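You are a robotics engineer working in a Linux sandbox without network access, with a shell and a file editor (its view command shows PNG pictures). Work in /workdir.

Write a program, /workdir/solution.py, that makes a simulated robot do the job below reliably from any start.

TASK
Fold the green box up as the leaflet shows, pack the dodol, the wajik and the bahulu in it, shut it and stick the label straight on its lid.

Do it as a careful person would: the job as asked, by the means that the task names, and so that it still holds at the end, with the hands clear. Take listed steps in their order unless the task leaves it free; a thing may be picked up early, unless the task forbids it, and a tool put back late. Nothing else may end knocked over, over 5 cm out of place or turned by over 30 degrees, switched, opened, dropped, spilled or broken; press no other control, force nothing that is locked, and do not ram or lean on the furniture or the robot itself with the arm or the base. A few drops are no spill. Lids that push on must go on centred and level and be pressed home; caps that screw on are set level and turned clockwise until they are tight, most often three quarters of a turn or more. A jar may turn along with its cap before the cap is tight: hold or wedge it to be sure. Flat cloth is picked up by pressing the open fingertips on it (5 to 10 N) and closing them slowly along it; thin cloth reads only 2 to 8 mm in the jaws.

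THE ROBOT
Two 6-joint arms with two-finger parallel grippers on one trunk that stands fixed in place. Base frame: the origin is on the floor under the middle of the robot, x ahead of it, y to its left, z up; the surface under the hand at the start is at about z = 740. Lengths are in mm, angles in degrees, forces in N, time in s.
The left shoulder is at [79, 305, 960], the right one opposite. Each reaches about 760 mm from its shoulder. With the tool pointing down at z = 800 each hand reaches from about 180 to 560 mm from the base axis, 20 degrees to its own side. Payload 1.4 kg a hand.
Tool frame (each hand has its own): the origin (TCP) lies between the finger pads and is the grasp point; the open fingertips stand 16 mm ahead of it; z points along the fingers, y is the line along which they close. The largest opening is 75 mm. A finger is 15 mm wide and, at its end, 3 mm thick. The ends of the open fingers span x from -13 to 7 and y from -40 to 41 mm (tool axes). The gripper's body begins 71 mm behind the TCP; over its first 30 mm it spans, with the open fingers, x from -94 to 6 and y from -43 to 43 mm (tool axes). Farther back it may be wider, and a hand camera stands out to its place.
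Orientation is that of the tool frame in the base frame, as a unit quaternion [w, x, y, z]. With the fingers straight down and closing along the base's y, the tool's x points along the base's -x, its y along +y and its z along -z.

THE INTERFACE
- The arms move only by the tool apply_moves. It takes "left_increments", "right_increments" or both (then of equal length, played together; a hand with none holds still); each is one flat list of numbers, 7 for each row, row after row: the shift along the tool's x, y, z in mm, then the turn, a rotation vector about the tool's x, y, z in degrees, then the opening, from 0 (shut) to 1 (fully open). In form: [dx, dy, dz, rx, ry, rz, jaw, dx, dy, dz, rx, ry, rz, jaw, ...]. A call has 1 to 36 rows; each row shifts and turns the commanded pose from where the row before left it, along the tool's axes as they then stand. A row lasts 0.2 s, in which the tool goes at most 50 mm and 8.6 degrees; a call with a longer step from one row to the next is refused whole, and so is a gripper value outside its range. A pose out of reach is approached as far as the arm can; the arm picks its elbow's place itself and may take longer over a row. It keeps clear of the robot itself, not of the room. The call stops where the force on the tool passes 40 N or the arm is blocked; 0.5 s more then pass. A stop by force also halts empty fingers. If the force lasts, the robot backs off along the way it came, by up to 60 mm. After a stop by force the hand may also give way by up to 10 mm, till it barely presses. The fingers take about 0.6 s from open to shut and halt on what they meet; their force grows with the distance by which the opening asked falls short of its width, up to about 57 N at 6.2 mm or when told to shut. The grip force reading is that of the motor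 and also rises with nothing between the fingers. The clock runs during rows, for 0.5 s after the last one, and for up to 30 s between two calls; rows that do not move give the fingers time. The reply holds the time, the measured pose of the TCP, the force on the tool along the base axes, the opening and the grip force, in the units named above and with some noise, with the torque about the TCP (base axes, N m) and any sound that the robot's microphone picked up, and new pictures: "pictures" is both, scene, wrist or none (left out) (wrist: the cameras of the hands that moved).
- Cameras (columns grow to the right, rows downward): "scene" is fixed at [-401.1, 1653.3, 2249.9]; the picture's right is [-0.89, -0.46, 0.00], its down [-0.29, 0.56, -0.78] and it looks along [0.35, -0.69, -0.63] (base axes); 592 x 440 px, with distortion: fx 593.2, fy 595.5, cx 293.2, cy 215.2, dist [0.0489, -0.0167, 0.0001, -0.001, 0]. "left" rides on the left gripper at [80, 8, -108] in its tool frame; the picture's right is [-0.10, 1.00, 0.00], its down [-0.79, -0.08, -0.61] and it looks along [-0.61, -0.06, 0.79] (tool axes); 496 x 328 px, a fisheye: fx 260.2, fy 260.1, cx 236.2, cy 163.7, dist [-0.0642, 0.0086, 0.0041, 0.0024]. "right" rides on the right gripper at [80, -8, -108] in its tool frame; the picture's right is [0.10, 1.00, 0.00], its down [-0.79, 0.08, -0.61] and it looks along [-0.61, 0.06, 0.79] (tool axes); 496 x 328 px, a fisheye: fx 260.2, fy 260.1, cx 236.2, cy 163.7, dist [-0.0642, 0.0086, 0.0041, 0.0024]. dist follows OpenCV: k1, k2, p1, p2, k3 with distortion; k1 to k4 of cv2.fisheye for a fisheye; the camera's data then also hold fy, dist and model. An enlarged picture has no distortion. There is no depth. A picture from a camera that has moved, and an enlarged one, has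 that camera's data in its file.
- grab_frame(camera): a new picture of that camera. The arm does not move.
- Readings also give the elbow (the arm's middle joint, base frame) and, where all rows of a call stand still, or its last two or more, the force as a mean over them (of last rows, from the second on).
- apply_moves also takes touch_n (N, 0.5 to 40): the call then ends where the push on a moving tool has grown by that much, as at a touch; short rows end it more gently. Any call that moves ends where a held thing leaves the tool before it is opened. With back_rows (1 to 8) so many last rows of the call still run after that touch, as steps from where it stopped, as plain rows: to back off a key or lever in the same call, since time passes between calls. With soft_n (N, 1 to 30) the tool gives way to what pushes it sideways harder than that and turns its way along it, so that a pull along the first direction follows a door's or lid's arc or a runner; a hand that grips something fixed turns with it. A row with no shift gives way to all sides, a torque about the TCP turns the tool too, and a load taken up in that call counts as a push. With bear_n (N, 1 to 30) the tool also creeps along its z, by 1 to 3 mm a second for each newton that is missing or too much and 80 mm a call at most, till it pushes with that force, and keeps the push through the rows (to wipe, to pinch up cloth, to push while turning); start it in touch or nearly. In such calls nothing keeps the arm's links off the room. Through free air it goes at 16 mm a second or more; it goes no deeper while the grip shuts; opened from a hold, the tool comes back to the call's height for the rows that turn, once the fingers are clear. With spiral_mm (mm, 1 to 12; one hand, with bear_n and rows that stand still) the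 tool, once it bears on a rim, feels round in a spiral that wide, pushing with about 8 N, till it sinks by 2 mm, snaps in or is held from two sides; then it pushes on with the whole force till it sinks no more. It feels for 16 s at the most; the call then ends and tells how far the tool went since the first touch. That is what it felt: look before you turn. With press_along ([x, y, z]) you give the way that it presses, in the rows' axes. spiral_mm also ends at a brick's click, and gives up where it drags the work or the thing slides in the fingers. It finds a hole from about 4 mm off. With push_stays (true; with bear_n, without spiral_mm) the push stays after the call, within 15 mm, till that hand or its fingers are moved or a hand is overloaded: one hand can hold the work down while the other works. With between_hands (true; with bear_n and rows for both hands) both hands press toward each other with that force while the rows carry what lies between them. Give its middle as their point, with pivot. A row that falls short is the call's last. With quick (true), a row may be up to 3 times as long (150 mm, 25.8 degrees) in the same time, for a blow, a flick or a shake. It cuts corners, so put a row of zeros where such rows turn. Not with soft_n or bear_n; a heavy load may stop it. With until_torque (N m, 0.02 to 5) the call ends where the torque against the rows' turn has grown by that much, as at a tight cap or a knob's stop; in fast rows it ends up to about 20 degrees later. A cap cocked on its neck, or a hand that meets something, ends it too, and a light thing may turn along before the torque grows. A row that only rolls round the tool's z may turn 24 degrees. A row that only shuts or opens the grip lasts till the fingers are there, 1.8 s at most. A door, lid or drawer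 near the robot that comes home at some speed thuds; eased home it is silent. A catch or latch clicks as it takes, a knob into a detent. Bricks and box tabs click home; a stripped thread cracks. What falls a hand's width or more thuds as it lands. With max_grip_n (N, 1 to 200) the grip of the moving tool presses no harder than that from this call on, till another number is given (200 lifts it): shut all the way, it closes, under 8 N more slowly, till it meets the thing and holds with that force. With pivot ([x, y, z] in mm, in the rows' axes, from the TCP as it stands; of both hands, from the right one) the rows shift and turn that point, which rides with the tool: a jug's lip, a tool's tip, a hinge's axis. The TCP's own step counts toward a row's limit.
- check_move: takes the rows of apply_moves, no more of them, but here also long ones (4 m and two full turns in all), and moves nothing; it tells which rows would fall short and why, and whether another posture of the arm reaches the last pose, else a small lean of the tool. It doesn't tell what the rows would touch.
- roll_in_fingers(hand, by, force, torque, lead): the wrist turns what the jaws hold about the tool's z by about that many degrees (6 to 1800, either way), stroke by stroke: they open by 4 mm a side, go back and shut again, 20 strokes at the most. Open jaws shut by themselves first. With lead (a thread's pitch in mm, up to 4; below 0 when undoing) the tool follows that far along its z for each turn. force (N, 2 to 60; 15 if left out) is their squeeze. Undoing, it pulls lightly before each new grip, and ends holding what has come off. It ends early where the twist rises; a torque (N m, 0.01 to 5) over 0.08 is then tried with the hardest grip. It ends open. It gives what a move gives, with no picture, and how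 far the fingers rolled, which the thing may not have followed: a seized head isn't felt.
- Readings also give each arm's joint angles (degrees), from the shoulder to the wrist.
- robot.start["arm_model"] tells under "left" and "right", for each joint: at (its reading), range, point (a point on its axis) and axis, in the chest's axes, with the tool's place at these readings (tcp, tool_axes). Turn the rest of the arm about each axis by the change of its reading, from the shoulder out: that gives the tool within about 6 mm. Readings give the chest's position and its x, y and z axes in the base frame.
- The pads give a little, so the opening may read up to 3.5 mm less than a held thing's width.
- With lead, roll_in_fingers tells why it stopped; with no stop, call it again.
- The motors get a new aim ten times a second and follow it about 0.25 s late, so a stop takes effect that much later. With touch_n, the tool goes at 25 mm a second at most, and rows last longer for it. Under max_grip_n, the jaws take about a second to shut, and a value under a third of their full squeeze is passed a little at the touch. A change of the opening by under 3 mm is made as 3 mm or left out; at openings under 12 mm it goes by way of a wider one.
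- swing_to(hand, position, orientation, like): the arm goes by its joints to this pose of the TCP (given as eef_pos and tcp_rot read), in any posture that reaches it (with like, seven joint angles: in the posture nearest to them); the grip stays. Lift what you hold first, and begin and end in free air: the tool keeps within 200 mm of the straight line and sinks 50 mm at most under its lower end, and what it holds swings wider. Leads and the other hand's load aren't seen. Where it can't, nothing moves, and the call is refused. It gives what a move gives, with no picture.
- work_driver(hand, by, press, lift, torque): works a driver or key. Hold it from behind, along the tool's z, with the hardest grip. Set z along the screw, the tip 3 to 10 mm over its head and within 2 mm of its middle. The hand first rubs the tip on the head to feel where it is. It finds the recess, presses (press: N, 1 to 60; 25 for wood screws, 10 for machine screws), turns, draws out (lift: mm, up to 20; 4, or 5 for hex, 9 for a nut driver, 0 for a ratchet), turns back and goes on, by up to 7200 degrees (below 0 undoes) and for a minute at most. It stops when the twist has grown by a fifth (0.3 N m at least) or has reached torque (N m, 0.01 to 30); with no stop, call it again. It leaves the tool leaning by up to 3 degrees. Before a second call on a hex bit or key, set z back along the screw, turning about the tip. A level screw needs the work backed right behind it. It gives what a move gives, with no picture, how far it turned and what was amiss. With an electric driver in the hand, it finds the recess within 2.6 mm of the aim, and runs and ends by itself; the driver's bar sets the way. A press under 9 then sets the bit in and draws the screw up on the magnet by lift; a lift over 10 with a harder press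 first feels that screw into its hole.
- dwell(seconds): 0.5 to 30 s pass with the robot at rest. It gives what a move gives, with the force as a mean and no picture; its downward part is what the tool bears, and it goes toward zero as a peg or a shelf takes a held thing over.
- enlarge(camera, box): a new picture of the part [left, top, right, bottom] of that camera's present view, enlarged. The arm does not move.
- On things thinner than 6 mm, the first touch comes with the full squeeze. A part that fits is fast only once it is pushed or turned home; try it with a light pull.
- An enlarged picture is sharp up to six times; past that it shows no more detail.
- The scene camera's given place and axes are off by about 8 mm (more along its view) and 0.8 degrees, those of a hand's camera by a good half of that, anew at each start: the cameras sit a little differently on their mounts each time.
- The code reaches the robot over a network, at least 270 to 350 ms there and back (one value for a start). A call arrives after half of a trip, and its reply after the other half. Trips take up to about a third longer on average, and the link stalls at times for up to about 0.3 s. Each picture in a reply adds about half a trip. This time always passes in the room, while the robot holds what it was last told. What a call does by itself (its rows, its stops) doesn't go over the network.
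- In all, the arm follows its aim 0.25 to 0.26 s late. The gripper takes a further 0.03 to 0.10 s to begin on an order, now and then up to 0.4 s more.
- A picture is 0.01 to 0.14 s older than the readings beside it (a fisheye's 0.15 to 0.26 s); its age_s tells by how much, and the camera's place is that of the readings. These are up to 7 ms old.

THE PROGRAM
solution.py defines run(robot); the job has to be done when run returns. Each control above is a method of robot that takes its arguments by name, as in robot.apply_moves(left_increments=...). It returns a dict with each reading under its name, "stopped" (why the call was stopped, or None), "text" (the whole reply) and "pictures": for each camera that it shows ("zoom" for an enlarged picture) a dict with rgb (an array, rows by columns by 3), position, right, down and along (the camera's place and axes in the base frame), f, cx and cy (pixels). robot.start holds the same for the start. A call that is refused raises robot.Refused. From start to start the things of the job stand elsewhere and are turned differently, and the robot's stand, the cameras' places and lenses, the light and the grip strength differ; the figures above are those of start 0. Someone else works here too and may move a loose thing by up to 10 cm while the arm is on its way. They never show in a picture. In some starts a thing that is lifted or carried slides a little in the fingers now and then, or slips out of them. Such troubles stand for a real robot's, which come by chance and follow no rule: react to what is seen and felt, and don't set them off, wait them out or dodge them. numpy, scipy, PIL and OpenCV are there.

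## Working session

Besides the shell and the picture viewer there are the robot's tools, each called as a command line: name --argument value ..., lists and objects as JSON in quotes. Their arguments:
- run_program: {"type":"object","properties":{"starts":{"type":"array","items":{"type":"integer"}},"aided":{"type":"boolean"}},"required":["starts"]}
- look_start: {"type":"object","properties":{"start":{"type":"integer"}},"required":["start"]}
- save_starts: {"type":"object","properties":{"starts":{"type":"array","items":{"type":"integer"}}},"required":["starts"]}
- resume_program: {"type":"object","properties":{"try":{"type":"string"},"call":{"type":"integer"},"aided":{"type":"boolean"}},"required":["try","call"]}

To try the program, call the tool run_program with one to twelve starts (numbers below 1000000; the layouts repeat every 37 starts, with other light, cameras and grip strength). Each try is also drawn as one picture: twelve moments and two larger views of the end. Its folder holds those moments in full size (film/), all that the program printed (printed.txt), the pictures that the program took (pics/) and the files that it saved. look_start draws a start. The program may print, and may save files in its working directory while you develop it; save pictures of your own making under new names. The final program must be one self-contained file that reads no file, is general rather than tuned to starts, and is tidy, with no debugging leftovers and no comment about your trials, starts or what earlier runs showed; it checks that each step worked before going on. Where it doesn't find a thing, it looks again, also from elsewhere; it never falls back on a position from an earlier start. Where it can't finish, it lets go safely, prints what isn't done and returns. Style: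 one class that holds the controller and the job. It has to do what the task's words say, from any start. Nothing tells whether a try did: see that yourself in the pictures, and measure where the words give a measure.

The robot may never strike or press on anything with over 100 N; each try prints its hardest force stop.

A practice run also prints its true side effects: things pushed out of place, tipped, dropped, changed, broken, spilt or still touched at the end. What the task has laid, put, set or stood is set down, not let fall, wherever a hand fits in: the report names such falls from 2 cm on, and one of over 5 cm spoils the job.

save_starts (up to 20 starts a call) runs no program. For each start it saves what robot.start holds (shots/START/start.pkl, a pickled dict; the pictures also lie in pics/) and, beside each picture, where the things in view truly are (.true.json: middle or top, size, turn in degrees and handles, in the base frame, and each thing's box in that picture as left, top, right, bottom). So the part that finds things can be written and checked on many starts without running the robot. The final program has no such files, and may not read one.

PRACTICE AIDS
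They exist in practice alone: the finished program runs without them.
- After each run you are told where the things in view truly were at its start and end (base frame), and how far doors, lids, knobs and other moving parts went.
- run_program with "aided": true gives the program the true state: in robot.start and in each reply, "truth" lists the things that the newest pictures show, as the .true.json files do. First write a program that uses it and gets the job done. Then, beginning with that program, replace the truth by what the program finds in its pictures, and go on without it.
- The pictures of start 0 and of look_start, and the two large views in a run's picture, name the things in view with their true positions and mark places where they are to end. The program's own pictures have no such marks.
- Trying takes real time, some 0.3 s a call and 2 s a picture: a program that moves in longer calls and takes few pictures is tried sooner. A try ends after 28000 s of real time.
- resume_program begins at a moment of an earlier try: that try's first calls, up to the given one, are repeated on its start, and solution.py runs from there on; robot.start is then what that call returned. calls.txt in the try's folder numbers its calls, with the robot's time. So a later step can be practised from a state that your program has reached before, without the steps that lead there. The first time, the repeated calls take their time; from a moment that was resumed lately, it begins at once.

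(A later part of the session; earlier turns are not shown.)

```bash
cd /workdir && cat src/20_vision.py | sed -n 1,470p
```

```text
    # ---------------------------------------------------------------- the box's shape

    def build_blank(self):
        """The panels, and points along their cut edges and creases."""
        table = dict(MIDDLE_PANELS)
        for h in HANDS:
            for name, (parent, crease, outline) in SIDE_PANELS.items():
                table[f"{h} {name}"] = (f"{h} {parent}" if parent in SIDE_PANELS else parent, -SIDE[h] * X, crease,
                                        (np.array(outline) * (-SIDE[h], 1))[::-SIDE[h]])
        floor = np.array([(-1, -1), (1, -1), (1, 1), (-1, 1)]) * (FLOOR_X, FLOOR_Y)
        self.panels = {"floor": SimpleNamespace(parent=None, outline=floor, line=["floor"])}
        for name, (parent, way, crease, outline) in table.items():
            self.panels[name] = SimpleNamespace(
                parent=parent, way=way, hinge=way * crease + Z * HALF_CARD, axis=np.cross(way, Z),
                outline=np.array(outline, float), line=self.panels[parent].line + [name])
        names = list(self.panels)
        lines = [("floor", "floor", (np.array(SLOT) * (sx, sy))[::sx * sy]) for sx in (1, -1) for sy in (1, -1)]
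        for name, panel in self.panels.items():
            hull = cv2.convexHull(panel.outline.astype(np.float32))[:, 0]
            panel.normals = unit(np.roll(hull, -1, 0) - hull) @ [[0, -1], [1, 0]]
            panel.limits = dot(panel.normals, hull)
            panel.length = norm(panel.outline[0] - panel.outline[-1])
            if panel.parent:
                lines += [(name, name, panel.outline[[-1, 0]]), (panel.parent, name, panel.outline[[0, -1]])]
            if panel.parent and name not in ("back", "lid"):
                lines.append((name, "floor", panel.outline))
        rows = []
        for name, crease, line in lines:
            points, ways = dotted(line, 5.0)
            for point, way in zip(points, ways):
                inside = [p for p in self.panels.values() if p.parent == name and crease == "floor"
                          and abs(point @ p.way[:2] - p.hinge @ p.way) < 2.5]
                if not inside or name == "floor":
                    rows.append((*point, way[1], -way[0], names.index(name), names.index(crease)))
        rows = np.array(rows)
        self.edges = SimpleNamespace(points=np.c_[rows[:, :2], np.full(len(rows), HALF_CARD)],
                                     normals=np.c_[rows[:, 2:4], np.zeros(len(rows))],
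                                     panel=rows[:, 4].astype(int), crease=rows[:, 5].astype(int))
        self.moved_by = np.array([[other in panel.line[1:] for other in names] for panel in self.panels.values()])

    def folded(self, angles=None):
        """Each panel's motion from the flat blank to its place at these crease angles."""
        angles = {**self.angles, **(angles or {})}
        poses = {"floor": np.eye(4)}
        for name, panel in list(self.panels.items())[1:]:
            poses[name] = poses[panel.parent] @ swing(panel.hinge, panel.axis, angles[name])
        return poses

    @property
    def box(self):
        return planar(*self.box_places[-1])

    def hidden(self, eye, points, poses, balls=(np.zeros((0, 3)), 0)):
        """Which points (box frame) the box itself or an arm hides from the eye."""
        sights = points - eye
        length = norm(sights)
        out = np.zeros(len(points), bool)
        for panel, place in zip(self.panels.values(), poses):
            place = shift(SWEET * Z) if self.packed and not panel.parent else place
            start, ways = carry(inv(place), eye), sights @ place[:3, :3]
            t = (HALF_CARD - start[2]) / np.where(abs(ways[:, 2]) < 1e-6, 1e-6, ways[:, 2])
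            hits = start[:2] + ways[:, :2] * t[:, None]
            out |= (t > 0) & ((1 - t) * length > 1.5) & (hits @ panel.normals.T < panel.limits + 0.5).all(1)
        centres, radii = balls[0] - eye, balls[1]
        far = norm(centres)
        along = (sights / length[:, None]) @ centres.T
        near = far ** 2 - along ** 2 < (radii + 1.5 + 0.02 * far) ** 2
        return out | (near & (along > 0) & (along < length[:, None] + radii) & (far > 40)).any(1)

    def edge_points(self, eye, angles):
        """The edges of the faces that are turned toward the eye, in the box frame."""
        poses = np.array(list(self.folded(angles).values()))
        e, own = self.edges, poses[self.edges.panel]
        middle = (own[:, :3, :3] @ e.points[..., None])[..., 0] + own[:, :3, 3]
        outward, up = (own[:, :3, :3] @ e.normals[..., None])[..., 0], own[:, :3, 2]
        facing = dot(unit(eye - middle), up)
        fold = np.array([{**self.angles, **angles}[name] for name in self.panels])[e.crease]
        side = np.sign(facing)
        mitre = np.clip(-side * np.tan(np.radians(fold) / 2), -2, 0.6)
        points = middle + HALF_CARD * (up * side[:, None] + outward * mitre[:, None])
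        usable = (abs(facing) > 0.15) & ((e.crease == 0) | (fold > 25))
        return points, outward, up, usable, poses

    # ---------------------------------------------------------------- seeing the box

    def shoot(self, h):
        """A new view of a hand's camera. The things that it shows are noted."""
        self.reply = {**self.reply, **self.robot.grab_frame(camera=h)}
        view = self.prepare(h, self.reply["pictures"][h])
        view.found = {} if self.arms[h].white is None else self.notice(view)
        return view

    def prepare(self, h, camera):
        """A picture with what the fitting needs: where the arms are in it, and the part that they leave free."""
        rgb = cv2.GaussianBlur(camera["rgb"].astype(np.float32), (0, 0), 0.6)
        view = SimpleNamespace(hand=h, camera=camera, rgb=rgb, green=rgb[..., 1] - rgb[..., 0], light=rgb.mean(2),
                               q=self.joints(h), free=np.ones(rgb.shape[:2], np.uint8))
        view.balls = carry(inv(self.eye(view)), np.vstack([self.true_balls(k, self.joints(k), self.width(k)) for k in HANDS]))
        for centre, radius, pixel in zip(view.balls, np.tile(self.radii, 2), project(camera, view.balls)):
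            if norm(centre) > 40 and centre[2] > 0:
                size = camera["f"] * np.arcsin(min(0.99, (radius + 3) / norm(centre))) + 3
                cv2.circle(view.free, tuple(pixel.astype(int)), int(size), 0, -1)
        (red, green, blue), free = np.moveaxis(rgb, -1, 0), view.free > 0
        view.card = (green > 1.25 * red + 4) & (green > 1.08 * blue + 3) & free
        view.bare = (rgb.min(2) > 0.8 * rgb.max(2)) & (view.light > 0.5 * np.percentile(view.light, 90)) & free
        view.rays = rays(camera, np.stack(choices(range(2, rgb.shape[0], 5), range(2, rgb.shape[1], 5))[::-1], -1))
        return view

    def eye(self, view, learnt=None):
        """The true pose of the camera that took a view."""
        a = self.arms[view.hand]
        learnt = a.learnt if learnt is None else learnt
        return self.true_pose(a, view.q, learnt) @ a.mount @ motion(learnt[12:18])

    def find_edges(self, view, eye, angles, reach):
        """Looks across each visible edge of the model for the edge in the picture."""
        points, outward, up, usable, poses = self.edge_points(eye[:3, 3], angles)
        local = inv(eye)
        pixels = project(view.camera, carry(local, points))
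        height, width = view.light.shape
        usable &= (abs(pixels - (width / 2, height / 2)) < (width / 2 - 4, height / 2 - 4)).all(1)
        usable &= unit(carry(local, points))[:, 2] > 0.55
        index = np.flatnonzero(usable)
        index = index[~self.hidden(eye[:3, 3], points[index], poses, (carry(eye, view.balls), np.tile(self.radii, 2)))]
        points, outward, pixels = points[index], outward[index], pixels[index]
        across = unit(project(view.camera, carry(local, points + np.cross(up[index], outward))) - pixels)[:, ::-1] * (1, -1)
        across *= np.sign(dot(project(view.camera, carry(local, points + outward)) - pixels, across))[:, None]
        offsets = np.arange(-reach - 3.5, reach + 3.6, 0.5)
        line = pixels[:, None] + across[:, None] * offsets[:, None]
        green, light = sample(view.green, line), sample(view.light, line)
        inside, beyond = green[:, :-10], green[:, 10:]
        is_green = inside > 0.17 * light[:, :-10] + 3
        colour = (green[:, 3:-7] - green[:, 7:-3]) / np.maximum(inside, 8)
        shade = abs(light[:, 3:-7] - light[:, 7:-3]) / (light[:, :-10] + light[:, 10:] + 10) * 2
        on_green = beyond > 0.17 * light[:, 10:] + 3
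        if angles.get("lid", self.angles["lid"]) > 12:
            shade = np.minimum(shade, abs(light[:, :-10] - light[:, 10:]) / (light[:, :-10] + light[:, 10:] + 10) * 2)
        else:
            on_green &= np.minimum(green[:, 7:-3], green[:, 8:-2]) > 0.15 * light[:, 7:-3]
        found, strength = peak(is_green * np.where(on_green, np.minimum(shade * 1.5, shade * 0.3 + 0.2), colour),
                               offsets[5:-5], reach)
        return SimpleNamespace(index=index, points=points, across=across, target=pixels + across * found[:, None],
                               off=found, strength=strength, poses=poses)

    def stray(self, view, eye, angles):
        """How much card a view shows outside the model's silhouette, and how much bare table inside it."""
        card, bare = view.card[2::5, 2::5], view.bare[2::5, 2::5]
        points = eye[:3, 3] + 900 * view.rays @ eye[:3, :3].T
        covered, floor = (np.uint8(self.hidden(eye[:3, 3], points, poses)).reshape(card.shape)
                          for poses in (self.folded(angles).values(), [np.eye(4)]))
        near, inside = (cv2.morphologyEx(covered, way, np.ones((3, 3), np.uint8)) > 0 for way in (cv2.MORPH_DILATE, cv2.MORPH_ERODE))
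        blobs = cv2.connectedComponents(np.uint8(card))[1]
        return (card & ~near & np.isin(blobs, blobs[inside])).sum() + (bare & inside & (floor == 0)).sum()

    def fit_box(self, view, eye, guess, spread, reaches):
        """Fits the camera's pose (box frame) and the creases to a view.

        spread: how far the box (shift, yaw) and the camera (turn, shift) may be off.
        """
        names, free = list(self.panels), self.unsure
        columns = [names.index(name) for name in free]
        prior = np.r_[spread[0], spread[0], spread[1], [spread[2]] * 3, [spread[3]] * 3, list(free.values())] ** -2.0
        x, start = np.zeros(len(prior)), eye

        def state():
            return (inv(planar(*x[:3], 0)) @ start @ motion(x[3:9]),
                    {name: guess.get(name, self.angles[name]) + d for name, d in zip(free, x[9:])})

        for reach in reaches:
            eye, angles = state()
            e = self.find_edges(view, eye, angles, reach)
            good = e.strength > 0.14
            index, points, across, off = e.index[good], e.points[good], e.across[good], e.off[good]
            local = carry(inv(eye), points)
            slope = np.stack([dot(project(view.camera, local + d * 0.1) - project(view.camera, local), across) * 10
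                              for d in np.eye(3)], -1)
            in_box = slope @ eye[:3, :3].T
            parts = [in_box[:, :2], np.radians(np.cross(points, in_box)[:, 2:]),
                     -np.radians(np.cross(local, slope)), -slope]
            for name, column in zip(free, columns):
                panel, place = self.panels[name], e.poses[column]
                parts.append((np.radians(np.cross(points - carry(place, panel.hinge), in_box) @ (place[:3, :3] @ panel.axis))
                              * self.moved_by[self.edges.panel[index], column])[:, None])
            jacobian, change = np.hstack(parts), np.zeros(len(x))
            trust = np.clip(e.strength[good] / 0.5, 0.25, 1) ** 2 * np.where(self.edges.crease[index] > 0, 0.3, 1)
            for scale in (reach, reach / 2, reach / 3, reach / 4, reach / 4):
                weight = trust / (1 + ((off - jacobian @ change) / scale) ** 2) ** 2 / max(1, reach / 2) ** 2
                normal, pull = jacobian.T @ (jacobian * weight[:, None]), jacobian.T @ (weight * off)
                change = np.linalg.solve(normal + np.diag(prior), pull - prior * x)
            x = x + change
        eye, angles = state()
        normal, pull = normal[3:, 3:], pull[3:] - normal[3:] @ change
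        creases = np.linalg.inv(normal[6:, 6:] + np.diag(prior[9:]))
        hit = np.zeros(len(e.index), bool)
        hit[good] = abs(off - jacobian @ change) < 1.3
        doubt = np.diag(np.linalg.inv(jacobian.T @ (jacobian * weight[:, None]) + np.diag(prior))) ** 0.5
        stray = self.stray(view, eye, angles)
        return SimpleNamespace(
            eye=eye, guess=guess, angles=angles, stray=stray, doubt=dict(zip(free, doubt[9:])),
            carried={name: hit[self.moved_by[self.edges.panel[e.index], k]] for k, name in enumerate(names)},
            hits=hit.sum(), share=hit.mean() if len(hit) else 0.0, score=hit.sum() - 0.7 * ((~hit).sum() + stray),
            seen={name: hit[(self.edges.panel[e.index] == k) & (self.edges.crease[e.index] == 0)] for k, name in enumerate(names)},
            normal=normal[:6, :6] - normal[:6, 6:] @ creases @ normal[6:, :6],
            pull=pull[:6] - normal[:6, 6:] @ creases @ (pull[6:] - prior[9:] * x[9:]))

    def scan(self, view, fit, name):
        """Tries a crease at all its angles, and fits the box anew with the best one."""
        def score(angle):
            e = self.find_edges(view, fit.eye, {**fit.angles, name: angle}, 3)
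            return (1.7 * (e.strength > 0.14) * np.exp(-(e.off / 2.2) ** 2) - 0.7).sum() - 0.7 * self.stray(view, fit.eye, {**fit.angles, name: angle})

        standing = self.angles[name] > 60 and any(self.angles[ear] > 45 for ear in self.ears(name))
        best = max(range(-24, 94, 3) if name == "lid" else range(45 if standing else -45, 115, 3), key=score)
        new = self.fit_box(view, fit.eye, {**fit.angles, name: best}, (3, 1, 0.5, 2), (4, 3, 2, 2))
        plain = new.seen[name].sum() > max(9, 0.6 * len(new.seen[name])) or new.stray < fit.stray * 0.7 - 8
        return new if plain and new.score > fit.score + 8 else fit

    # ---------------------------------------------------------------- learning the arms

    def fit_mount(self, view):
        """Finds how the camera sits on the open hand, from the fingers' outline."""
        h = view.hand
        a = self.arms[h]
        points, ways = (np.vstack(v) * (1, SIDE[h], 1) for v in zip(*(dotted(np.array(line, float), 2.5)
                                                                     for line in GRIPPER_OUTLINE)))
        image = view.rgb[..., 1]
        dark = np.median(image[-38:-13, 170:330])
        x, prior = np.zeros(6), ARM_SPREAD[12:18] ** -2.0

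        def pixels(x, ahead=0.0):
            return project(view.camera, carry(inv(a.mount @ motion(x)), points + ways * ahead))

        for reach in (24, 18, 12, 8, 4, 2, 2):
            here = pixels(x)
            across = unit(pixels(x, 0.2) - here)[:, ::-1] * (SIDE[h], -SIDE[h])
            offsets = np.arange(-reach - 4, reach + 4.1, 0.5)
            line = sample(image, here[:, None] + across[:, None] * offsets[:, None])
            off, strength = peak((line[:, 8:-4] - line[:, 4:-8]) * (line[:, :-12] < dark * 1.6)
                                 * (line[:, 12:] > 1.35 * line[:, :-12]), offsets[6:-6], reach)
            jacobian = np.stack([dot(pixels(x + d * 0.01) - here, across) * 100 for d in np.eye(6)], -1)
            change = np.zeros(6)
            for scale in (reach, reach / 2, reach / 4, reach / 4):
                weight = (strength > 12) / (1 + ((off - jacobian @ change) / scale) ** 2) ** 2 / max(1, reach / 2) ** 2
                normal = jacobian.T @ (jacobian * weight[:, None]) + np.diag(prior)
                change = np.linalg.solve(normal, jacobian.T @ (weight * off) - prior * x)
            x = x + change
        if (weight > 0.5).mean() < 0.55:
            return False
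        a.mean[12:18] = a.learnt[12:18] = x
        a.weight[12:18, 12:18] = np.linalg.inv(np.linalg.inv(normal) + np.diag([0.05] * 3 + [0.3] * 3) ** 2)
        return True

    def look_errors(self, looks):
        """How far the model is off at some looks of one hand, its slopes, and the unknowns that these belong to."""
        h, size = looks[0].hand, len(ARM_MEAN)
        many = SimpleNamespace(hand=h, **{k: np.array([getattr(look, k) for look in looks])
                                          for k in ("q", "eye", "place")})
        places = np.array(self.box_places)[many.place]

        def error(d):
            return six(inv(planar(*(places + d[size:]).T) @ many.eye) @ self.eye(many, self.arms[h].learnt + d[:size]))

        off = error(np.zeros(size + 3))
        slopes = np.stack([(error(d * 0.01) - off) * 100 for d in np.eye(size + 3)], -1)
        return off, slopes, [np.r_[np.arange(size) + HANDS.index(h) * size, 2 * size + 3 * k + np.arange(3)]
                             for k in many.place]

    def remember(self, view, fit):
        """Keeps what a fit tells about the camera's pose over the box, and learns from it."""
        soften = np.linalg.inv(np.eye(6) + fit.normal * LOOK_NOISE ** 2)
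        look = SimpleNamespace(hand=view.hand, q=view.q, eye=fit.eye, place=len(self.box_places) - 1,
                               normal=soften @ fit.normal, pull=soften @ fit.pull)
        if self.looks and not self.touched:
            off, slope, index = (v[0] for v in self.look_errors([look]))
            noise = np.linalg.inv(look.normal + 1e-4 * np.eye(6))
            off = off - noise @ look.pull
            self.touched = off @ np.linalg.solve(slope @ self.doubt[np.ix_(index, index)] @ slope.T + noise, off) > 60
        if self.touched:
            place = self.eye(view) @ inv(fit.eye)
            self.box_places.append(np.r_[place[:2, 3], heading(place)])
            look.place, self.touched = look.place + 1, False
        self.looks.append(look)
        self.adjust()

    def adjust(self, rounds=2):
        """Finds the arms' errors and the box's places that agree best with all the looks."""
        size = len(ARM_MEAN)
        for _ in range(rounds):
            normal = np.diag(np.r_[np.zeros(2 * size), np.full(3 * len(self.box_places), 1e-3)])
            pull = np.zeros(len(normal))
            for i, (h, a) in enumerate(self.arms.items()):
                own = np.arange(size) + i * size
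                normal[np.ix_(own, own)] += a.weight
                pull[own] -= a.weight @ (a.learnt - a.mean)
                looks = [look for look in self.looks if look.hand == h]
                for look, off, slope, index in zip(looks, *self.look_errors(looks)) if looks else ():
                    force = look.pull - look.normal @ off
                    look.misfit = force @ np.linalg.solve(look.normal + 1e-3 * np.eye(6), force)
                    trust = 1 / (1 + look.misfit / 40) if len(looks) > 4 else 1
                    normal[np.ix_(index, index)] += trust * slope.T @ look.normal @ slope
                    pull[index] += trust * slope.T @ force
            change = np.linalg.solve(normal, pull)
            for i, a in enumerate(self.arms.values()):
                a.learnt = a.learnt + change[i * size:(i + 1) * size]
            self.box_places = list(self.box_places + change[2 * size:].reshape(-1, 3))
        self.doubt = np.linalg.inv(normal)
        for a in self.arms.values():
            a.goal = self.true_pose(a, a.q, a.learnt)

    def look(self, h, view=None, guesses=({},)):
        """Looks at the box and updates its place and its creases. Returns the fit if the box was seen."""
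        view, fits = view or self.shoot(h), []
        known = sum(look.hand == h for look in self.looks) > 4
        fine, wide = (6, 4, 3, 2, 2), (20, 16, 12, 8, 5, 3, 2, 2)

        def starts():
            if known:
                yield self.box, guesses, (3, 1, 0.5, 2), fine if len(guesses) == 1 else wide[2:]
            if self.box_places:
                yield self.box, guesses, (15, 4, 0.7, 3) if known else (20, 5, 4, 20), wide
            for guess in guesses[:2]:
                for place in [] if any(fit.share > 0.6 for fit in fits) else self.spot_box(view, guess):
                    yield place, [guess], (20, 6, 0.7, 3) if known else (25, 6, 4, 20), wide

        for place, shapes, spread, reaches in starts():
            fits += [self.fit_box(view, inv(place) @ self.eye(view), guess, spread, reaches) for guess in shapes]
            if self.box_places and any(fit.share > 0.7 and fit.stray < 25 for fit in fits):
                break
        fit = max(fits, key=lambda fit: fit.score, default=None)
        if fit and known and 0.45 < fit.share < 0.87 and self.angles["back"] > 40:
            fits = [self.fit_box(view, shift(aside) @ fit.eye, shape, (3, 1, 0.5, 2), fine[1:])
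                    for aside in (8 * X, -8 * X, 6 * Y, -6 * Y) for shape in [fit.angles, fit.guess][:1 + (fit.angles["lid"] > 12)]]
            fit = max(fit, *fits, key=lambda fit: fit.score)
        for name, doubt in self.unsure.items() if fit and known else ():
            hits, share = (fit.carried[name], 0.7) if fit.stray > 20 else (fit.seen[name], 0.5 * (doubt > 2))
            if "top" not in name and hits.sum() < share * len(hits) - 2:
                fit = self.scan(view, fit, name)
        if fit is None or fit.hits < 50 or fit.share < 0.45:
            return None
        for name, doubt in fit.doubt.items():
            self.angles[name], self.unsure[name] = fit.angles[name], min(self.unsure[name], max(1.5 * doubt, 1.0))
        self.remember(view, fit)
        return fit

    def vantages(self, h, target, far=(190, 290), count=500, tilt=32, high=0.27):
        """Free poses in which a hand's camera looks down on a point, and how far the arm has to go for each."""
        a = self.arms[h]
        turns = (spin(self.random.uniform(-tilt, tilt, (count, 3)) * (1, 1, 0), 1.0)
                 @ spin(Z, self.random.uniform(-180, 180, count)) @ spin(Y, 180))
        goals = placed(turns, target, carry(a.mount, unit((0, -high, 1)) * self.random.uniform(*far, (count, 1))))
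        q, spare = self.motor_angles(h, goals)
        goals, q = goals[spare > 5], q[spare > 5]
        body = self.body(h, q, OPEN)
        good = np.minimum(self.room(body), self.gap(body[:, 1], self.box_slabs())) > 14
        good &= goals[:, 2, 3] > TABLE + 45
        return goals[good], norm((q[good] - a.q) * (2, 2, 1.5, 1, 1, 0.7))

    def in_sight(self, h, goal, points, poses):
        """Which points (box frame) the camera of an open hand would see from a pose."""
        eye = inv(self.box) @ goal @ self.arms[h].mount
        local = carry(inv(eye), points)
        seen = (abs(project(self.robot.start["pictures"][h], local) - (248, 150)) < (230, 140)).all(1) & (local[:, 2] > 0)
        hand = self.hand_balls(h, inv(self.box) @ goal, OPEN), self.radii[:len(self.hand)]
        seen[seen] = ~self.hidden(eye[:3, 3], points[seen], poses, hand)
        return seen

    def insight(self, h, goal, names):
        """How well a hand's camera would see, from a pose, the worst of some creases and the box as a whole."""
        eye = inv(self.box) @ goal @ self.arms[h].mount
        points, outward, up, usable, poses = self.edge_points(eye[:3, 3], {})
        usable[usable] = self.in_sight(h, goal, points[usable], poses)
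        ways = points - eye[:3, 3]
        across = unit(np.cross(np.cross(up, outward), ways)) / norm(ways)[:, None]
        seen = [usable.sum() / 130]
        for name in names:
            k, panel = list(self.panels).index(name), self.panels[name]
            moves = np.cross(poses[k, :3, :3] @ panel.axis, points - carry(poses[k], panel.hinge))
            seen.append(norm(dot(moves, across) * usable * self.moved_by[self.edges.panel, k]) / 0.6)
        return min(*seen, 1.2)

    def inspect(self, h, after, disturbed=(), mishaps=(), elsewhere=False):
        """Finds out how the creases stand that a step should have brought to these angles."""
        after = {name: angle for name, angle in after.items() if name in self.unsure}
        before = {name: self.angles[name] for name in after}
        guesses = [{name: before[name] + (after[name] - before[name]) * t for name in after} for t in (1, 0, 0.55, 1.25)]
        guesses[2:] = mishaps or guesses[2:]
        self.angles.update(after)
        self.unsure.update({name: max(self.unsure[name], 2.5) for name in self.unsure if abs(self.angles[name]) > 8})
        names = [name for name in after if "top" not in name]
        doubts = {**dict.fromkeys(disturbed, 7.0), **dict.fromkeys(after, 3.0), **dict.fromkeys(names, 12.0)}
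        self.unsure.update({name: doubt for name, doubt in doubts.items() if name in self.unsure})
        middle = np.mean([carry(self.folded()[name], [*self.panels[name].outline.mean(0), 0]) for name in ["floor", *names]], 0)
        for attempt in range(elsewhere, 9):
            hand = h if attempt % 3 < 2 else OTHER[h]
            if attempt or self.insight(hand, self.arms[hand].goal, names) < 0.7:
                goals, far = self.vantages(hand, carry(self.box, middle), (190, 290) if attempt < 2 else (250, 380))
                near = np.argsort(far + (far < 35 * bool(attempt)) * 500)[:30]
                if not len(near):
                    continue
                best = max(near, key=lambda k: self.insight(hand, goals[k], names) - far[k] / 400 + self.random.uniform(0, 0.1))
                with suppress(Snag):
                    self.reach(hand, goals[best], OPEN)
            fit = self.look(hand, guesses=guesses if after else ({},))
            if fit and fit.stray < 25 + 10 * attempt and all(
                    fit.doubt[name] < 4 + 5 * ("inner" in name) and fit.seen[name].sum() >= 0.4 * len(fit.seen[name]) for name in names):
                self.unseen = 0
                return
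            self.unsure.update(dict.fromkeys(names, 12.0))
        self.unseen += 1

    def calibrate(self, h, count):
        """Looks at the flat blank from postures that differ widely. Returns the views."""
        a, n, views = self.arms[h], 3000, []
        tips = np.c_[self.random.uniform(220, 470, n), self.box[1, 3] + self.random.uniform(-240, 240, n),
                     TABLE + self.random.uniform(95, 190, n)]
        goals = pose(spin(np.c_[self.random.uniform(-42, 42, (n, 2)), np.zeros(n)], 1.0)
                     @ spin(Z, self.random.uniform(-180, 180, n)) @ spin(Y, 180.0), tips)
        q, spare = self.motor_angles(h, goals)
        goals, q = goals[spare > 8], q[spare > 8]
        local = carry(inv(goals @ a.mount) @ self.box, self.edges.points[::6])
        pixels = project(self.robot.start["pictures"][h], local)
        good = (((pixels > 10) & (pixels < (485, 230))).all(-1) & (local[..., 2] > 0)).mean(-1) > 0.55
        body = self.body(h, q[good], OPEN)
        good[good] = np.minimum(self.room(body), self.apart(body, self.stance(OTHER[h]))) > 25
        goals, q = goals[good], q[good] * (2, 2, 1.5, 1, 1, 0.5)
        chosen = [norm(q - q.mean(0)).argmax()]
        while len(chosen) < min(count, len(q)):
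            chosen.append(norm(q[:, None] - q[chosen]).min(1).argmax())
        while chosen:
            nearest = min(chosen, key=lambda k: norm(q[k] - a.q * (2, 2, 1.5, 1, 1, 0.5)))
            chosen.remove(nearest)
            with suppress(Snag):
                self.travel(h, goals[nearest], OPEN)
                views.append(self.shoot(h))
                self.look(h, views[-1])
        return views

    def spot_box(self, view, angles):
        """Poses at which the box, as it is folded, covers the green of a view."""
        evidence = np.where(view.card, 1.0, -1.0) * view.free
        grid = np.stack(choices(np.arange(-225, 230, 25.0), np.arange(-105, 280, 25.0), [HALF_CARD]), -1)
        points = np.vstack([carry(fold, grid[(grid[:, :2] @ panel.normals.T < panel.limits).all(1)])
                            for panel, fold in zip(self.panels.values(), self.folded(angles).values())])
        known = len(self.looks) > 8
        middle, spread = (self.box_places[-1], np.array([130, 130, 35])) if known else ((380, 0, 0), np.array([250, 330, 180]))
        places = middle + spread * self.random.uniform(-1, 1, (3000 if known else 9000, 3))
        for size in (24, 16, 10, 6, 4):
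            local = carry(inv(self.eye(view)) @ planar(*places.T), points)
            pixels = project(view.camera, local).astype(np.float32)
            scores = (cv2.remap(evidence, pixels[..., 0], pixels[..., 1], cv2.INTER_NEAREST) * (local[..., 2] > 0)).sum(1)
            best = []
            while len(best) < 4 and scores.max() > 15:
                best.append(places[scores.argmax()])
                scores[norm(wrap((places - best[-1]) * (0.25, 0.25, 1))) < 18] = 0
            if not best:
                return []
            places = np.vstack([best, np.repeat(best, 250, 0) + self.random.normal(0, size, (250 * len(best), 3)) * (1, 1, 0.4)])
        return [planar(*place) for place in best]
```

```bash
cd /workdir && p() { printf "runs/048_start$1/pics/%03d_%s.png " $2 ${3:-left}; }; f() { ls runs/048_start$1/pics/$(printf %03d $2)_*.png; }
python3 mont.py /tmp/a.png 4 0.9 $(f 164 529) $(f 164 540) $(f 164 549) $(f 164 551) $(f 172 741) $(f 172 755) $(f 172 765) $(f 172 767) $(f 172 776) $(f 172 788) $(f 172 799) $(f 172 838) $(f 173 479) $(f 173 493) $(f 173 502) $(f 173 504); sed -n 750,768p runs/048_start172/calls.txt; cat runs/048_start172/printed.txt | cut -c1-200
```

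```text
750 2212.1 s apply_moves
751 2213.7 s apply_moves
752 2217.4 s apply_moves
753 2217.7 s check_move
754 2218.0 s grab_frame
755 2218.7 s grab_frame
756 2220.9 s apply_moves
757 2222.1 s apply_moves
758 2223.1 s apply_moves
759 2224.9 s apply_moves
760 2226.2 s apply_moves
761 2227.8 s apply_moves
762 2229.6 s apply_moves
763 2234.0 s apply_moves
764 2240.5 s apply_moves
765 2240.9 s grab_frame
766 2243.7 s apply_moves
767 2244.0 s grab_frame
768 2247.0 s apply_moves
trying again: the flap is not in the fingers
trying again: the flap is not in the fingers
trying again: the flap is not in the fingers
trying again: no step can be done with the box where it is
trying again: no step can be done with the box where it is
trying again: no step can be done with the box where it is
trying again: no step can be done with the box where it is
trying again: no step can be done with the box where it is
trying again: no step can be done with the box where it is
trying again: no step can be done with the box where it is
trying again: no step can be done with the box where it is
trying again: the arm stopped: stopped in row 21 (right hand): the arm was blocked (forearm on the other arm); the commanded pose is now the measured one
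trying again: no step can be done with the box where it is
trying again: the box is not as it was
trying again: the box is not as it was
trying again: no step can be done with the box where it is
trying again: no step can be done with the box where it is
trying again: no step can be done with the box where it is
trying again: no step can be done with the box where it is
trying again: no step can be done with the box where it is
trying again: no step can be done with the box where it is
trying again: no step can be done with the box where it is
trying again: no step can be done with the box where it is
trying again: no step can be done with the box where it is
trying again: no step can be done with the box where it is
not done: the lid is not shutls: cannot access 'runs/048_start164/pics/540_*.png': No such file or directory
ls: cannot access 'runs/048_start164/pics/549_*.png': No such file or directory
ls: cannot access 'runs/048_start164/pics/551_*.png': No such file or directory
ls: cannot access 'runs/048_start172/pics/741_*.png': No such file or directory
ls: cannot access 'runs/048_start172/pics/765_*.png': No such file or directory
ls: cannot access 'runs/048_start172/pics/767_*.png': No such file or directory
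ls: cannot access 'runs/048_start172/pics/776_*.png': No such file or directory
ls: cannot access 'runs/048_start172/pics/788_*.png': No such file or directory
ls: cannot access 'runs/048_start172/pics/838_*.png': No such file or directory
ls: cannot access 'runs/048_start173/pics/479_*.png': No such file or directory
ls: cannot access 'runs/048_start173/pics/493_*.png': No such file or directory
ls: cannot access 'runs/048_start173/pics/504_*.png': No such file or directory
```

View /tmp/a.png

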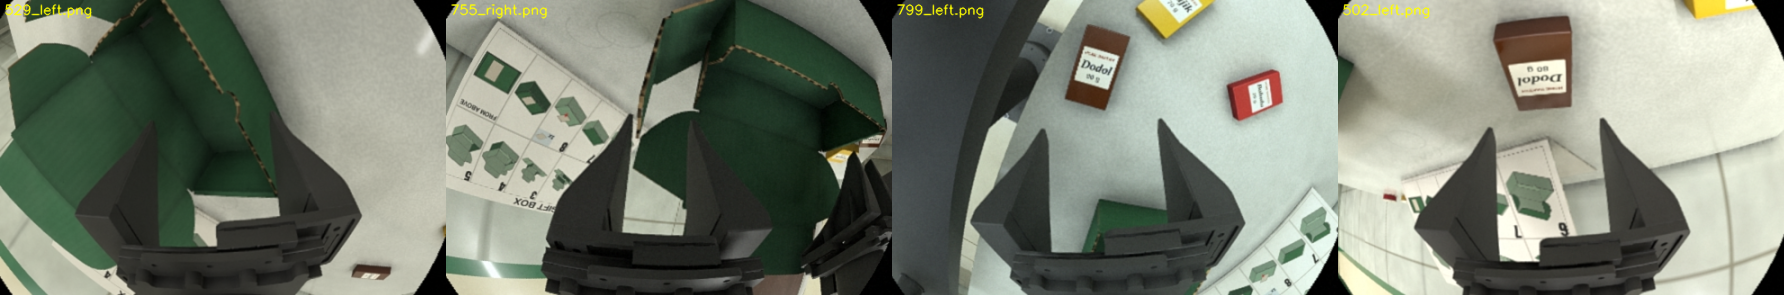

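```bash
cd /workdir && cat > /tmp/puts.py <<'E'
import sys,glob,os
sys.path.insert(0,'/workdir')
from mont import mont
def puts(s):
    d=f'/workdir/runs/048_start{s}'
    L=[l.split() for l in open(d+'/calls.txt')]
    G=[i for i,l in enumerate(L) if l[3]=='grab_frame']
    F=sorted((f for f in glob.glob(d+'/pics/*.png') if not os.path.basename(f).startswith('000')),key=lambda f:int(os.path.basename(f).split('_')[0]))
    assert len(G)==len(F),(len(G),len(F))
    ks=[G.index(i) for i in range(2,len(L)) if L[i][3]=='grab_frame' and L[i-1][3]=='grab_frame' and L[i-2][3]=='check_move']
    return F,ks
if __name__=='__main__':
    fs=[]
    for s,n in eval(sys.argv[1]):
        F,ks=puts(s); k=ks[n]; fs+=[F[k-2],F[k],F[k+1],F[k+2]]
    mont(fs,'/tmp/a.png',4,0.95,[f.split('start')[1].replace('/pics/',' ') for f in fs])
E
python3 /tmp/puts.py "[(164,0),(172,0),(172,2),(173,1)]"; cat runs/048_start173/pics/502_left.json
```

```text
{"position": [476.5, 180.4, 863.5], "right": [0.4376, 0.8973, 0.0585], "down": [0.3184, -0.2154, 0.9231], "along": [0.8409, -0.3854, -0.38], "f": 260.2, "cx": 236.2, "cy": 163.7, "fy": 260.1, "dist": [-0.0642, 0.0086, 0.0041, 0.0024], "model": "fisheye", "age_s": 0.211}
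```

View /tmp/a.png

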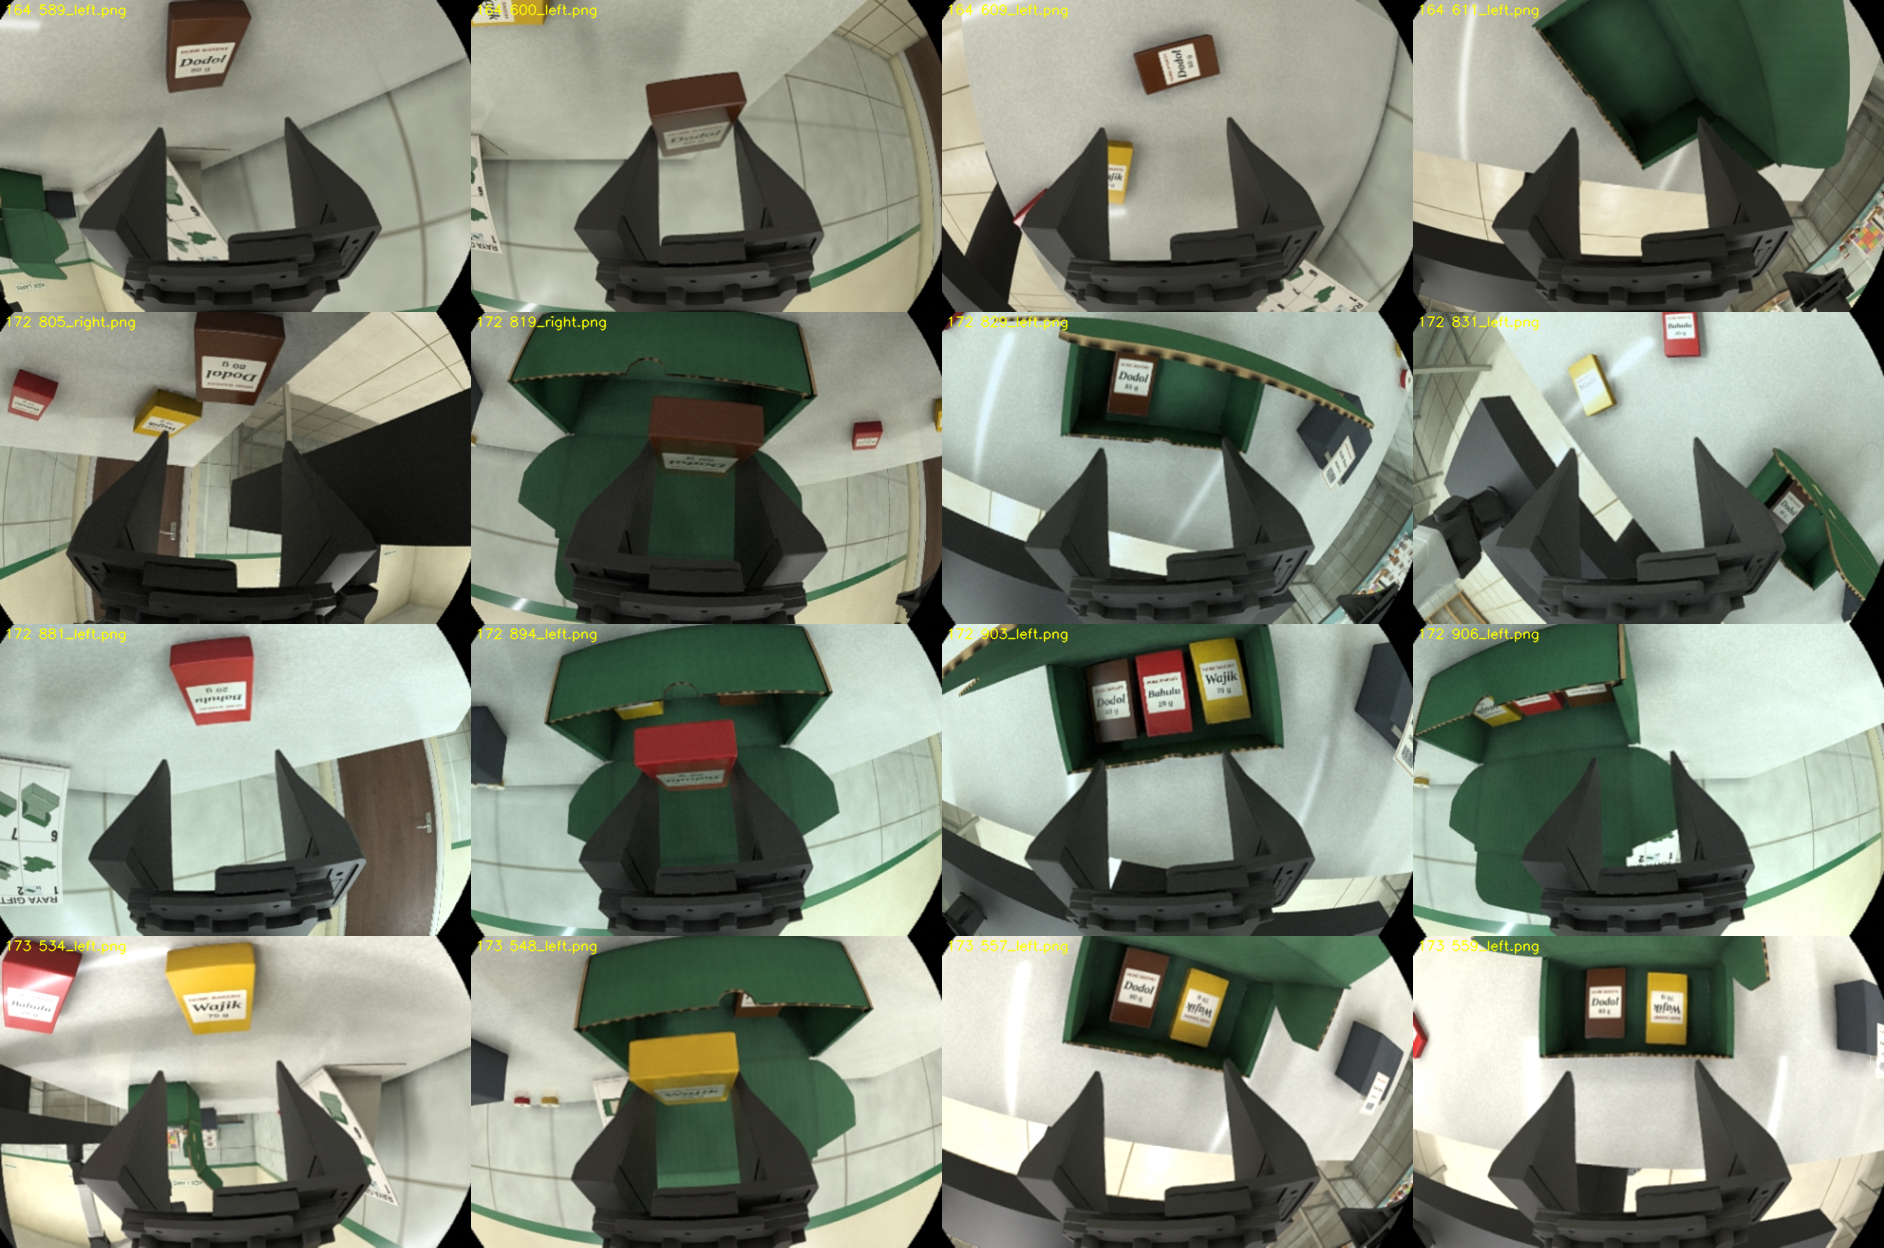

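```bash
cd /workdir && cat src/00_head.py | sed -n 1,160p; cat why.py; nproc; ls shots | head -3; ls runs/047_start34 | head -30
```

```text
"""Folds the gift box, packs the three sweets, shuts the lid and sticks the label on it.

Lengths are in mm, angles in degrees, forces in N. The box frame lies on the table under the
middle of the box's floor: x along the long side, y toward the lid, z up.
"""
import re
from contextlib import suppress
from copy import copy
from types import SimpleNamespace

import cv2
import numpy as np
from scipy.ndimage import map_coordinates
from scipy.sparse import coo_matrix
from scipy.sparse.csgraph import dijkstra
from scipy.spatial import cKDTree
from scipy.spatial.transform import Rotation

HANDS = ("left", "right")
OTHER = {"left": "right", "right": "left"}
SIDE = {"left": 1, "right": -1}
X, Y, Z = np.eye(3)
TABLE = 740.0
TIP = 17.3
OPEN = 75.0


def sin(a):
    return np.sin(np.radians(a))


def cos(a):
    return np.cos(np.radians(a))


def wrap(a):
    return (a + 180) % 360 - 180


def norm(v):
    return np.linalg.norm(v, axis=-1)


def unit(v):
    v = np.asarray(v, float)
    return v / np.maximum(norm(v), 1e-9)[..., None]


def dot(a, b):
    return (a * b).sum(-1)


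def pose(turn=np.eye(3), place=(0, 0, 0)):
    turn, place = np.asarray(turn, float), np.asarray(place, float)
    m = np.zeros(np.broadcast_shapes(turn.shape[:-2], place.shape[:-1]) + (4, 4))
    m[..., :3, :3], m[..., :3, 3], m[..., 3, 3] = turn, place, 1
    return m


def shift(*v):
    return pose(place=v[0] if len(v) == 1 else v)


def spin(axis, angle):
    """Rotation matrices about an axis, or about rotation vectors if the angle is 1."""
    vectors = np.asarray(angle, float)[..., None] * axis
    return Rotation.from_rotvec(vectors.reshape(-1, 3), degrees=True).as_matrix().reshape(*vectors.shape, 3)


def swing(point, axis, angle):
    """The motion that turns about a line."""
    turn = spin(np.asarray(axis, float), angle)
    return pose(turn, point - turn @ point)


def inv(m):
    turn = np.swapaxes(m[..., :3, :3], -1, -2)
    return pose(turn, -(turn @ m[..., :3, 3:])[..., 0])


def carry(m, points):
    return np.asarray(points, float) @ np.swapaxes(m[..., :3, :3], -1, -2) + (
        m[..., None, :3, 3] if np.ndim(points) > 1 else m[..., :3, 3])


def motion(v):
    """A pose from six numbers: rotation vector, shift."""
    return pose(spin(v[..., :3], 1.0), v[..., 3:6])


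def six(m):
    turns = Rotation.from_matrix(m[..., :3, :3].reshape(-1, 3, 3)).as_rotvec(degrees=True)
    return np.concatenate([turns.reshape(*m.shape[:-2], 3), m[..., :3, 3]], -1)


def planar(x, y, yaw, z=TABLE):
    return pose(spin(Z, yaw), np.stack(np.broadcast_arrays(x, y, z), -1))


def heading(m):
    return np.degrees(np.arctan2(m[..., 1, 0], m[..., 0, 0]))


def project(camera, points):
    """Pixels of points that are given in the camera's own frame."""
    off = np.hypot(points[..., 0], points[..., 1]) + 1e-9
    k = camera.get("dist")
    if camera.get("model") == "fisheye":
        t = np.arctan2(off, points[..., 2])
        s = t * t
        scale = t * (1 + s * (k[0] + s * (k[1] + s * (k[2] + s * k[3])))) / off
    else:
        scale = 1 / np.maximum(points[..., 2], 1e-3)
        if k is not None:
            s = np.minimum((off * scale) ** 2, 2)
            scale = scale * (1 + s * (k[0] + s * (k[1] + s * k[4])))
    return points[..., :2] * scale[..., None] * (camera["f"], camera.get("fy", camera["f"])) + (
        camera["cx"], camera["cy"])


def rays(camera, pixels):
    """The ways in which a fisheye sees these pixels, in its own frame."""
    angles = np.arange(90.0)
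    offs = (project(camera, np.c_[sin(angles), 0 * angles, cos(angles)])[:, 0] - camera["cx"]) / camera["f"]
    flat = (pixels - np.array([camera["cx"], camera["cy"]])) / (camera["f"], camera["fy"])
    angles = np.interp(norm(flat), offs, angles)
    return np.c_[unit(flat) * sin(angles)[:, None], cos(angles)]


def camera_pose(camera):
    axes = np.c_[camera["right"], camera["down"], camera["along"]]
    return pose(Rotation.from_matrix(axes).as_matrix(), camera["position"])


def sample(image, pixels, outside=np.nan):
    return map_coordinates(image, [pixels[..., 1], pixels[..., 0]], order=1, cval=outside)


def dotted(line, gap):
    """Points spread along a polyline, and the line's direction at each."""
    points, ways = [], []
    for a, b in zip(line[:-1], line[1:]):
        n = int(norm(b - a) / gap + 0.3)
        points += [a + (b - a) * (k + 0.5) / n for k in range(n)]
        ways += [unit(b - a)] * n
    return np.reshape(points, (-1, line.shape[1])), np.reshape(ways, (-1, line.shape[1]))


def peak(score, offsets, reach):
    """For each row, the place and height of the best peak, nearer ones preferred."""
    score = np.nan_to_num(score)
    inner = score[:, 1:-1]
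    is_peak = (inner >= score[:, :-2]) & (inner > score[:, 2:])
    best = (inner * is_peak * np.exp(-0.5 * (offsets[1:-1] / reach) ** 2)).argmax(1) + 1
    row = np.arange(len(best))
    a, b, c = score[row, best - 1], score[row, best], score[row, best + 1]
    fine = 0.5 * (a - c) / np.minimum(a - 2 * b + c, -1e-9)
    return offsets[best] + (offsets[1] - offsets[0]) * np.clip(fine, -1, 1), b * is_peak[row, best - 1]
exec(open('/workdir/ckl.py').read())
import builtins
P=builtins.print
def why(p, steps):
    P('box',p.box_places[-1],'edge %.0f'%p.table_edge,{k:round(v) for k,v in p.angles.items() if abs(v)>4}, p.failures)
    for r,s in steps:
        blk={}
        for h in HANDS:
            v=s.gaps[h].argmax()
            g={n:min(p.gap(p.hand_balls(h,s.goals[v,k],s.jaws[v,k]),{n:sl[n]},s.touch) for k,sl in enumerate(s.slabs) if n in sl) for n in set().union(*s.slabs)}
            blk[h[0]]={n:round(float(x)) for n,x in g.items() if x<3}
        P(' ',r,s.title,'ok',[(s.gaps[h]>0).sum().item() for h in HANDS],blk,'here',[len(p.variants(s,h,p.box,0,12)) for h in HANDS],
          'holders',[(p.holders(s).gaps[h]>0).sum().item() for h in HANDS] if s.held else '', 'arr',bool(p.arrange(s,p.box)))
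    grips=[(s.title,[len(p.variants(s,h,p.box,0,30)) for h in HANDS]) for s in p.handles()]; P('  grips',grips)
    places,far,before=p.slide_map(); ok=np.isfinite(far); P('  map',len(places),ok.sum())
def firstno(run):
    k=0
    for l in open(f'/workdir/runs/{run}/out.txt'):
        if l.startswith('steps'): k=int(l.split()[1])
        if 'no step can' in l: yield k,
def grab(p,f):
    got=[]; p.advance=lambda steps,move=False: got.extend(steps); f(); del p.advance; return got
2
0
1
10
calls.txt
ck0_call40.pkl
ck10_call139.pkl
ck11_call149.pkl
ck12_call161.pkl
ck13_call170.pkl
ck14_call185.pkl
ck15_call192.pkl
ck16_call201.pkl
ck17_call216.pkl
ck18_call223.pkl
ck19_call236.pkl
ck1_call40.pkl
ck20_call247.pkl
ck21_call258.pkl
ck22_call273.pkl
ck23_call287.pkl
ck24_call295.pkl
ck25_call310.pkl
ck26_call324.pkl
ck27_call332.pkl
ck28_call349.pkl
ck29_call357.pkl
ck2_call51.pkl
ck30_call364.pkl
ck31_call376.pkl
ck32_call380.pkl
ck33_call383.pkl
ck34_call386.pkl
ck35_call389.pkl
```

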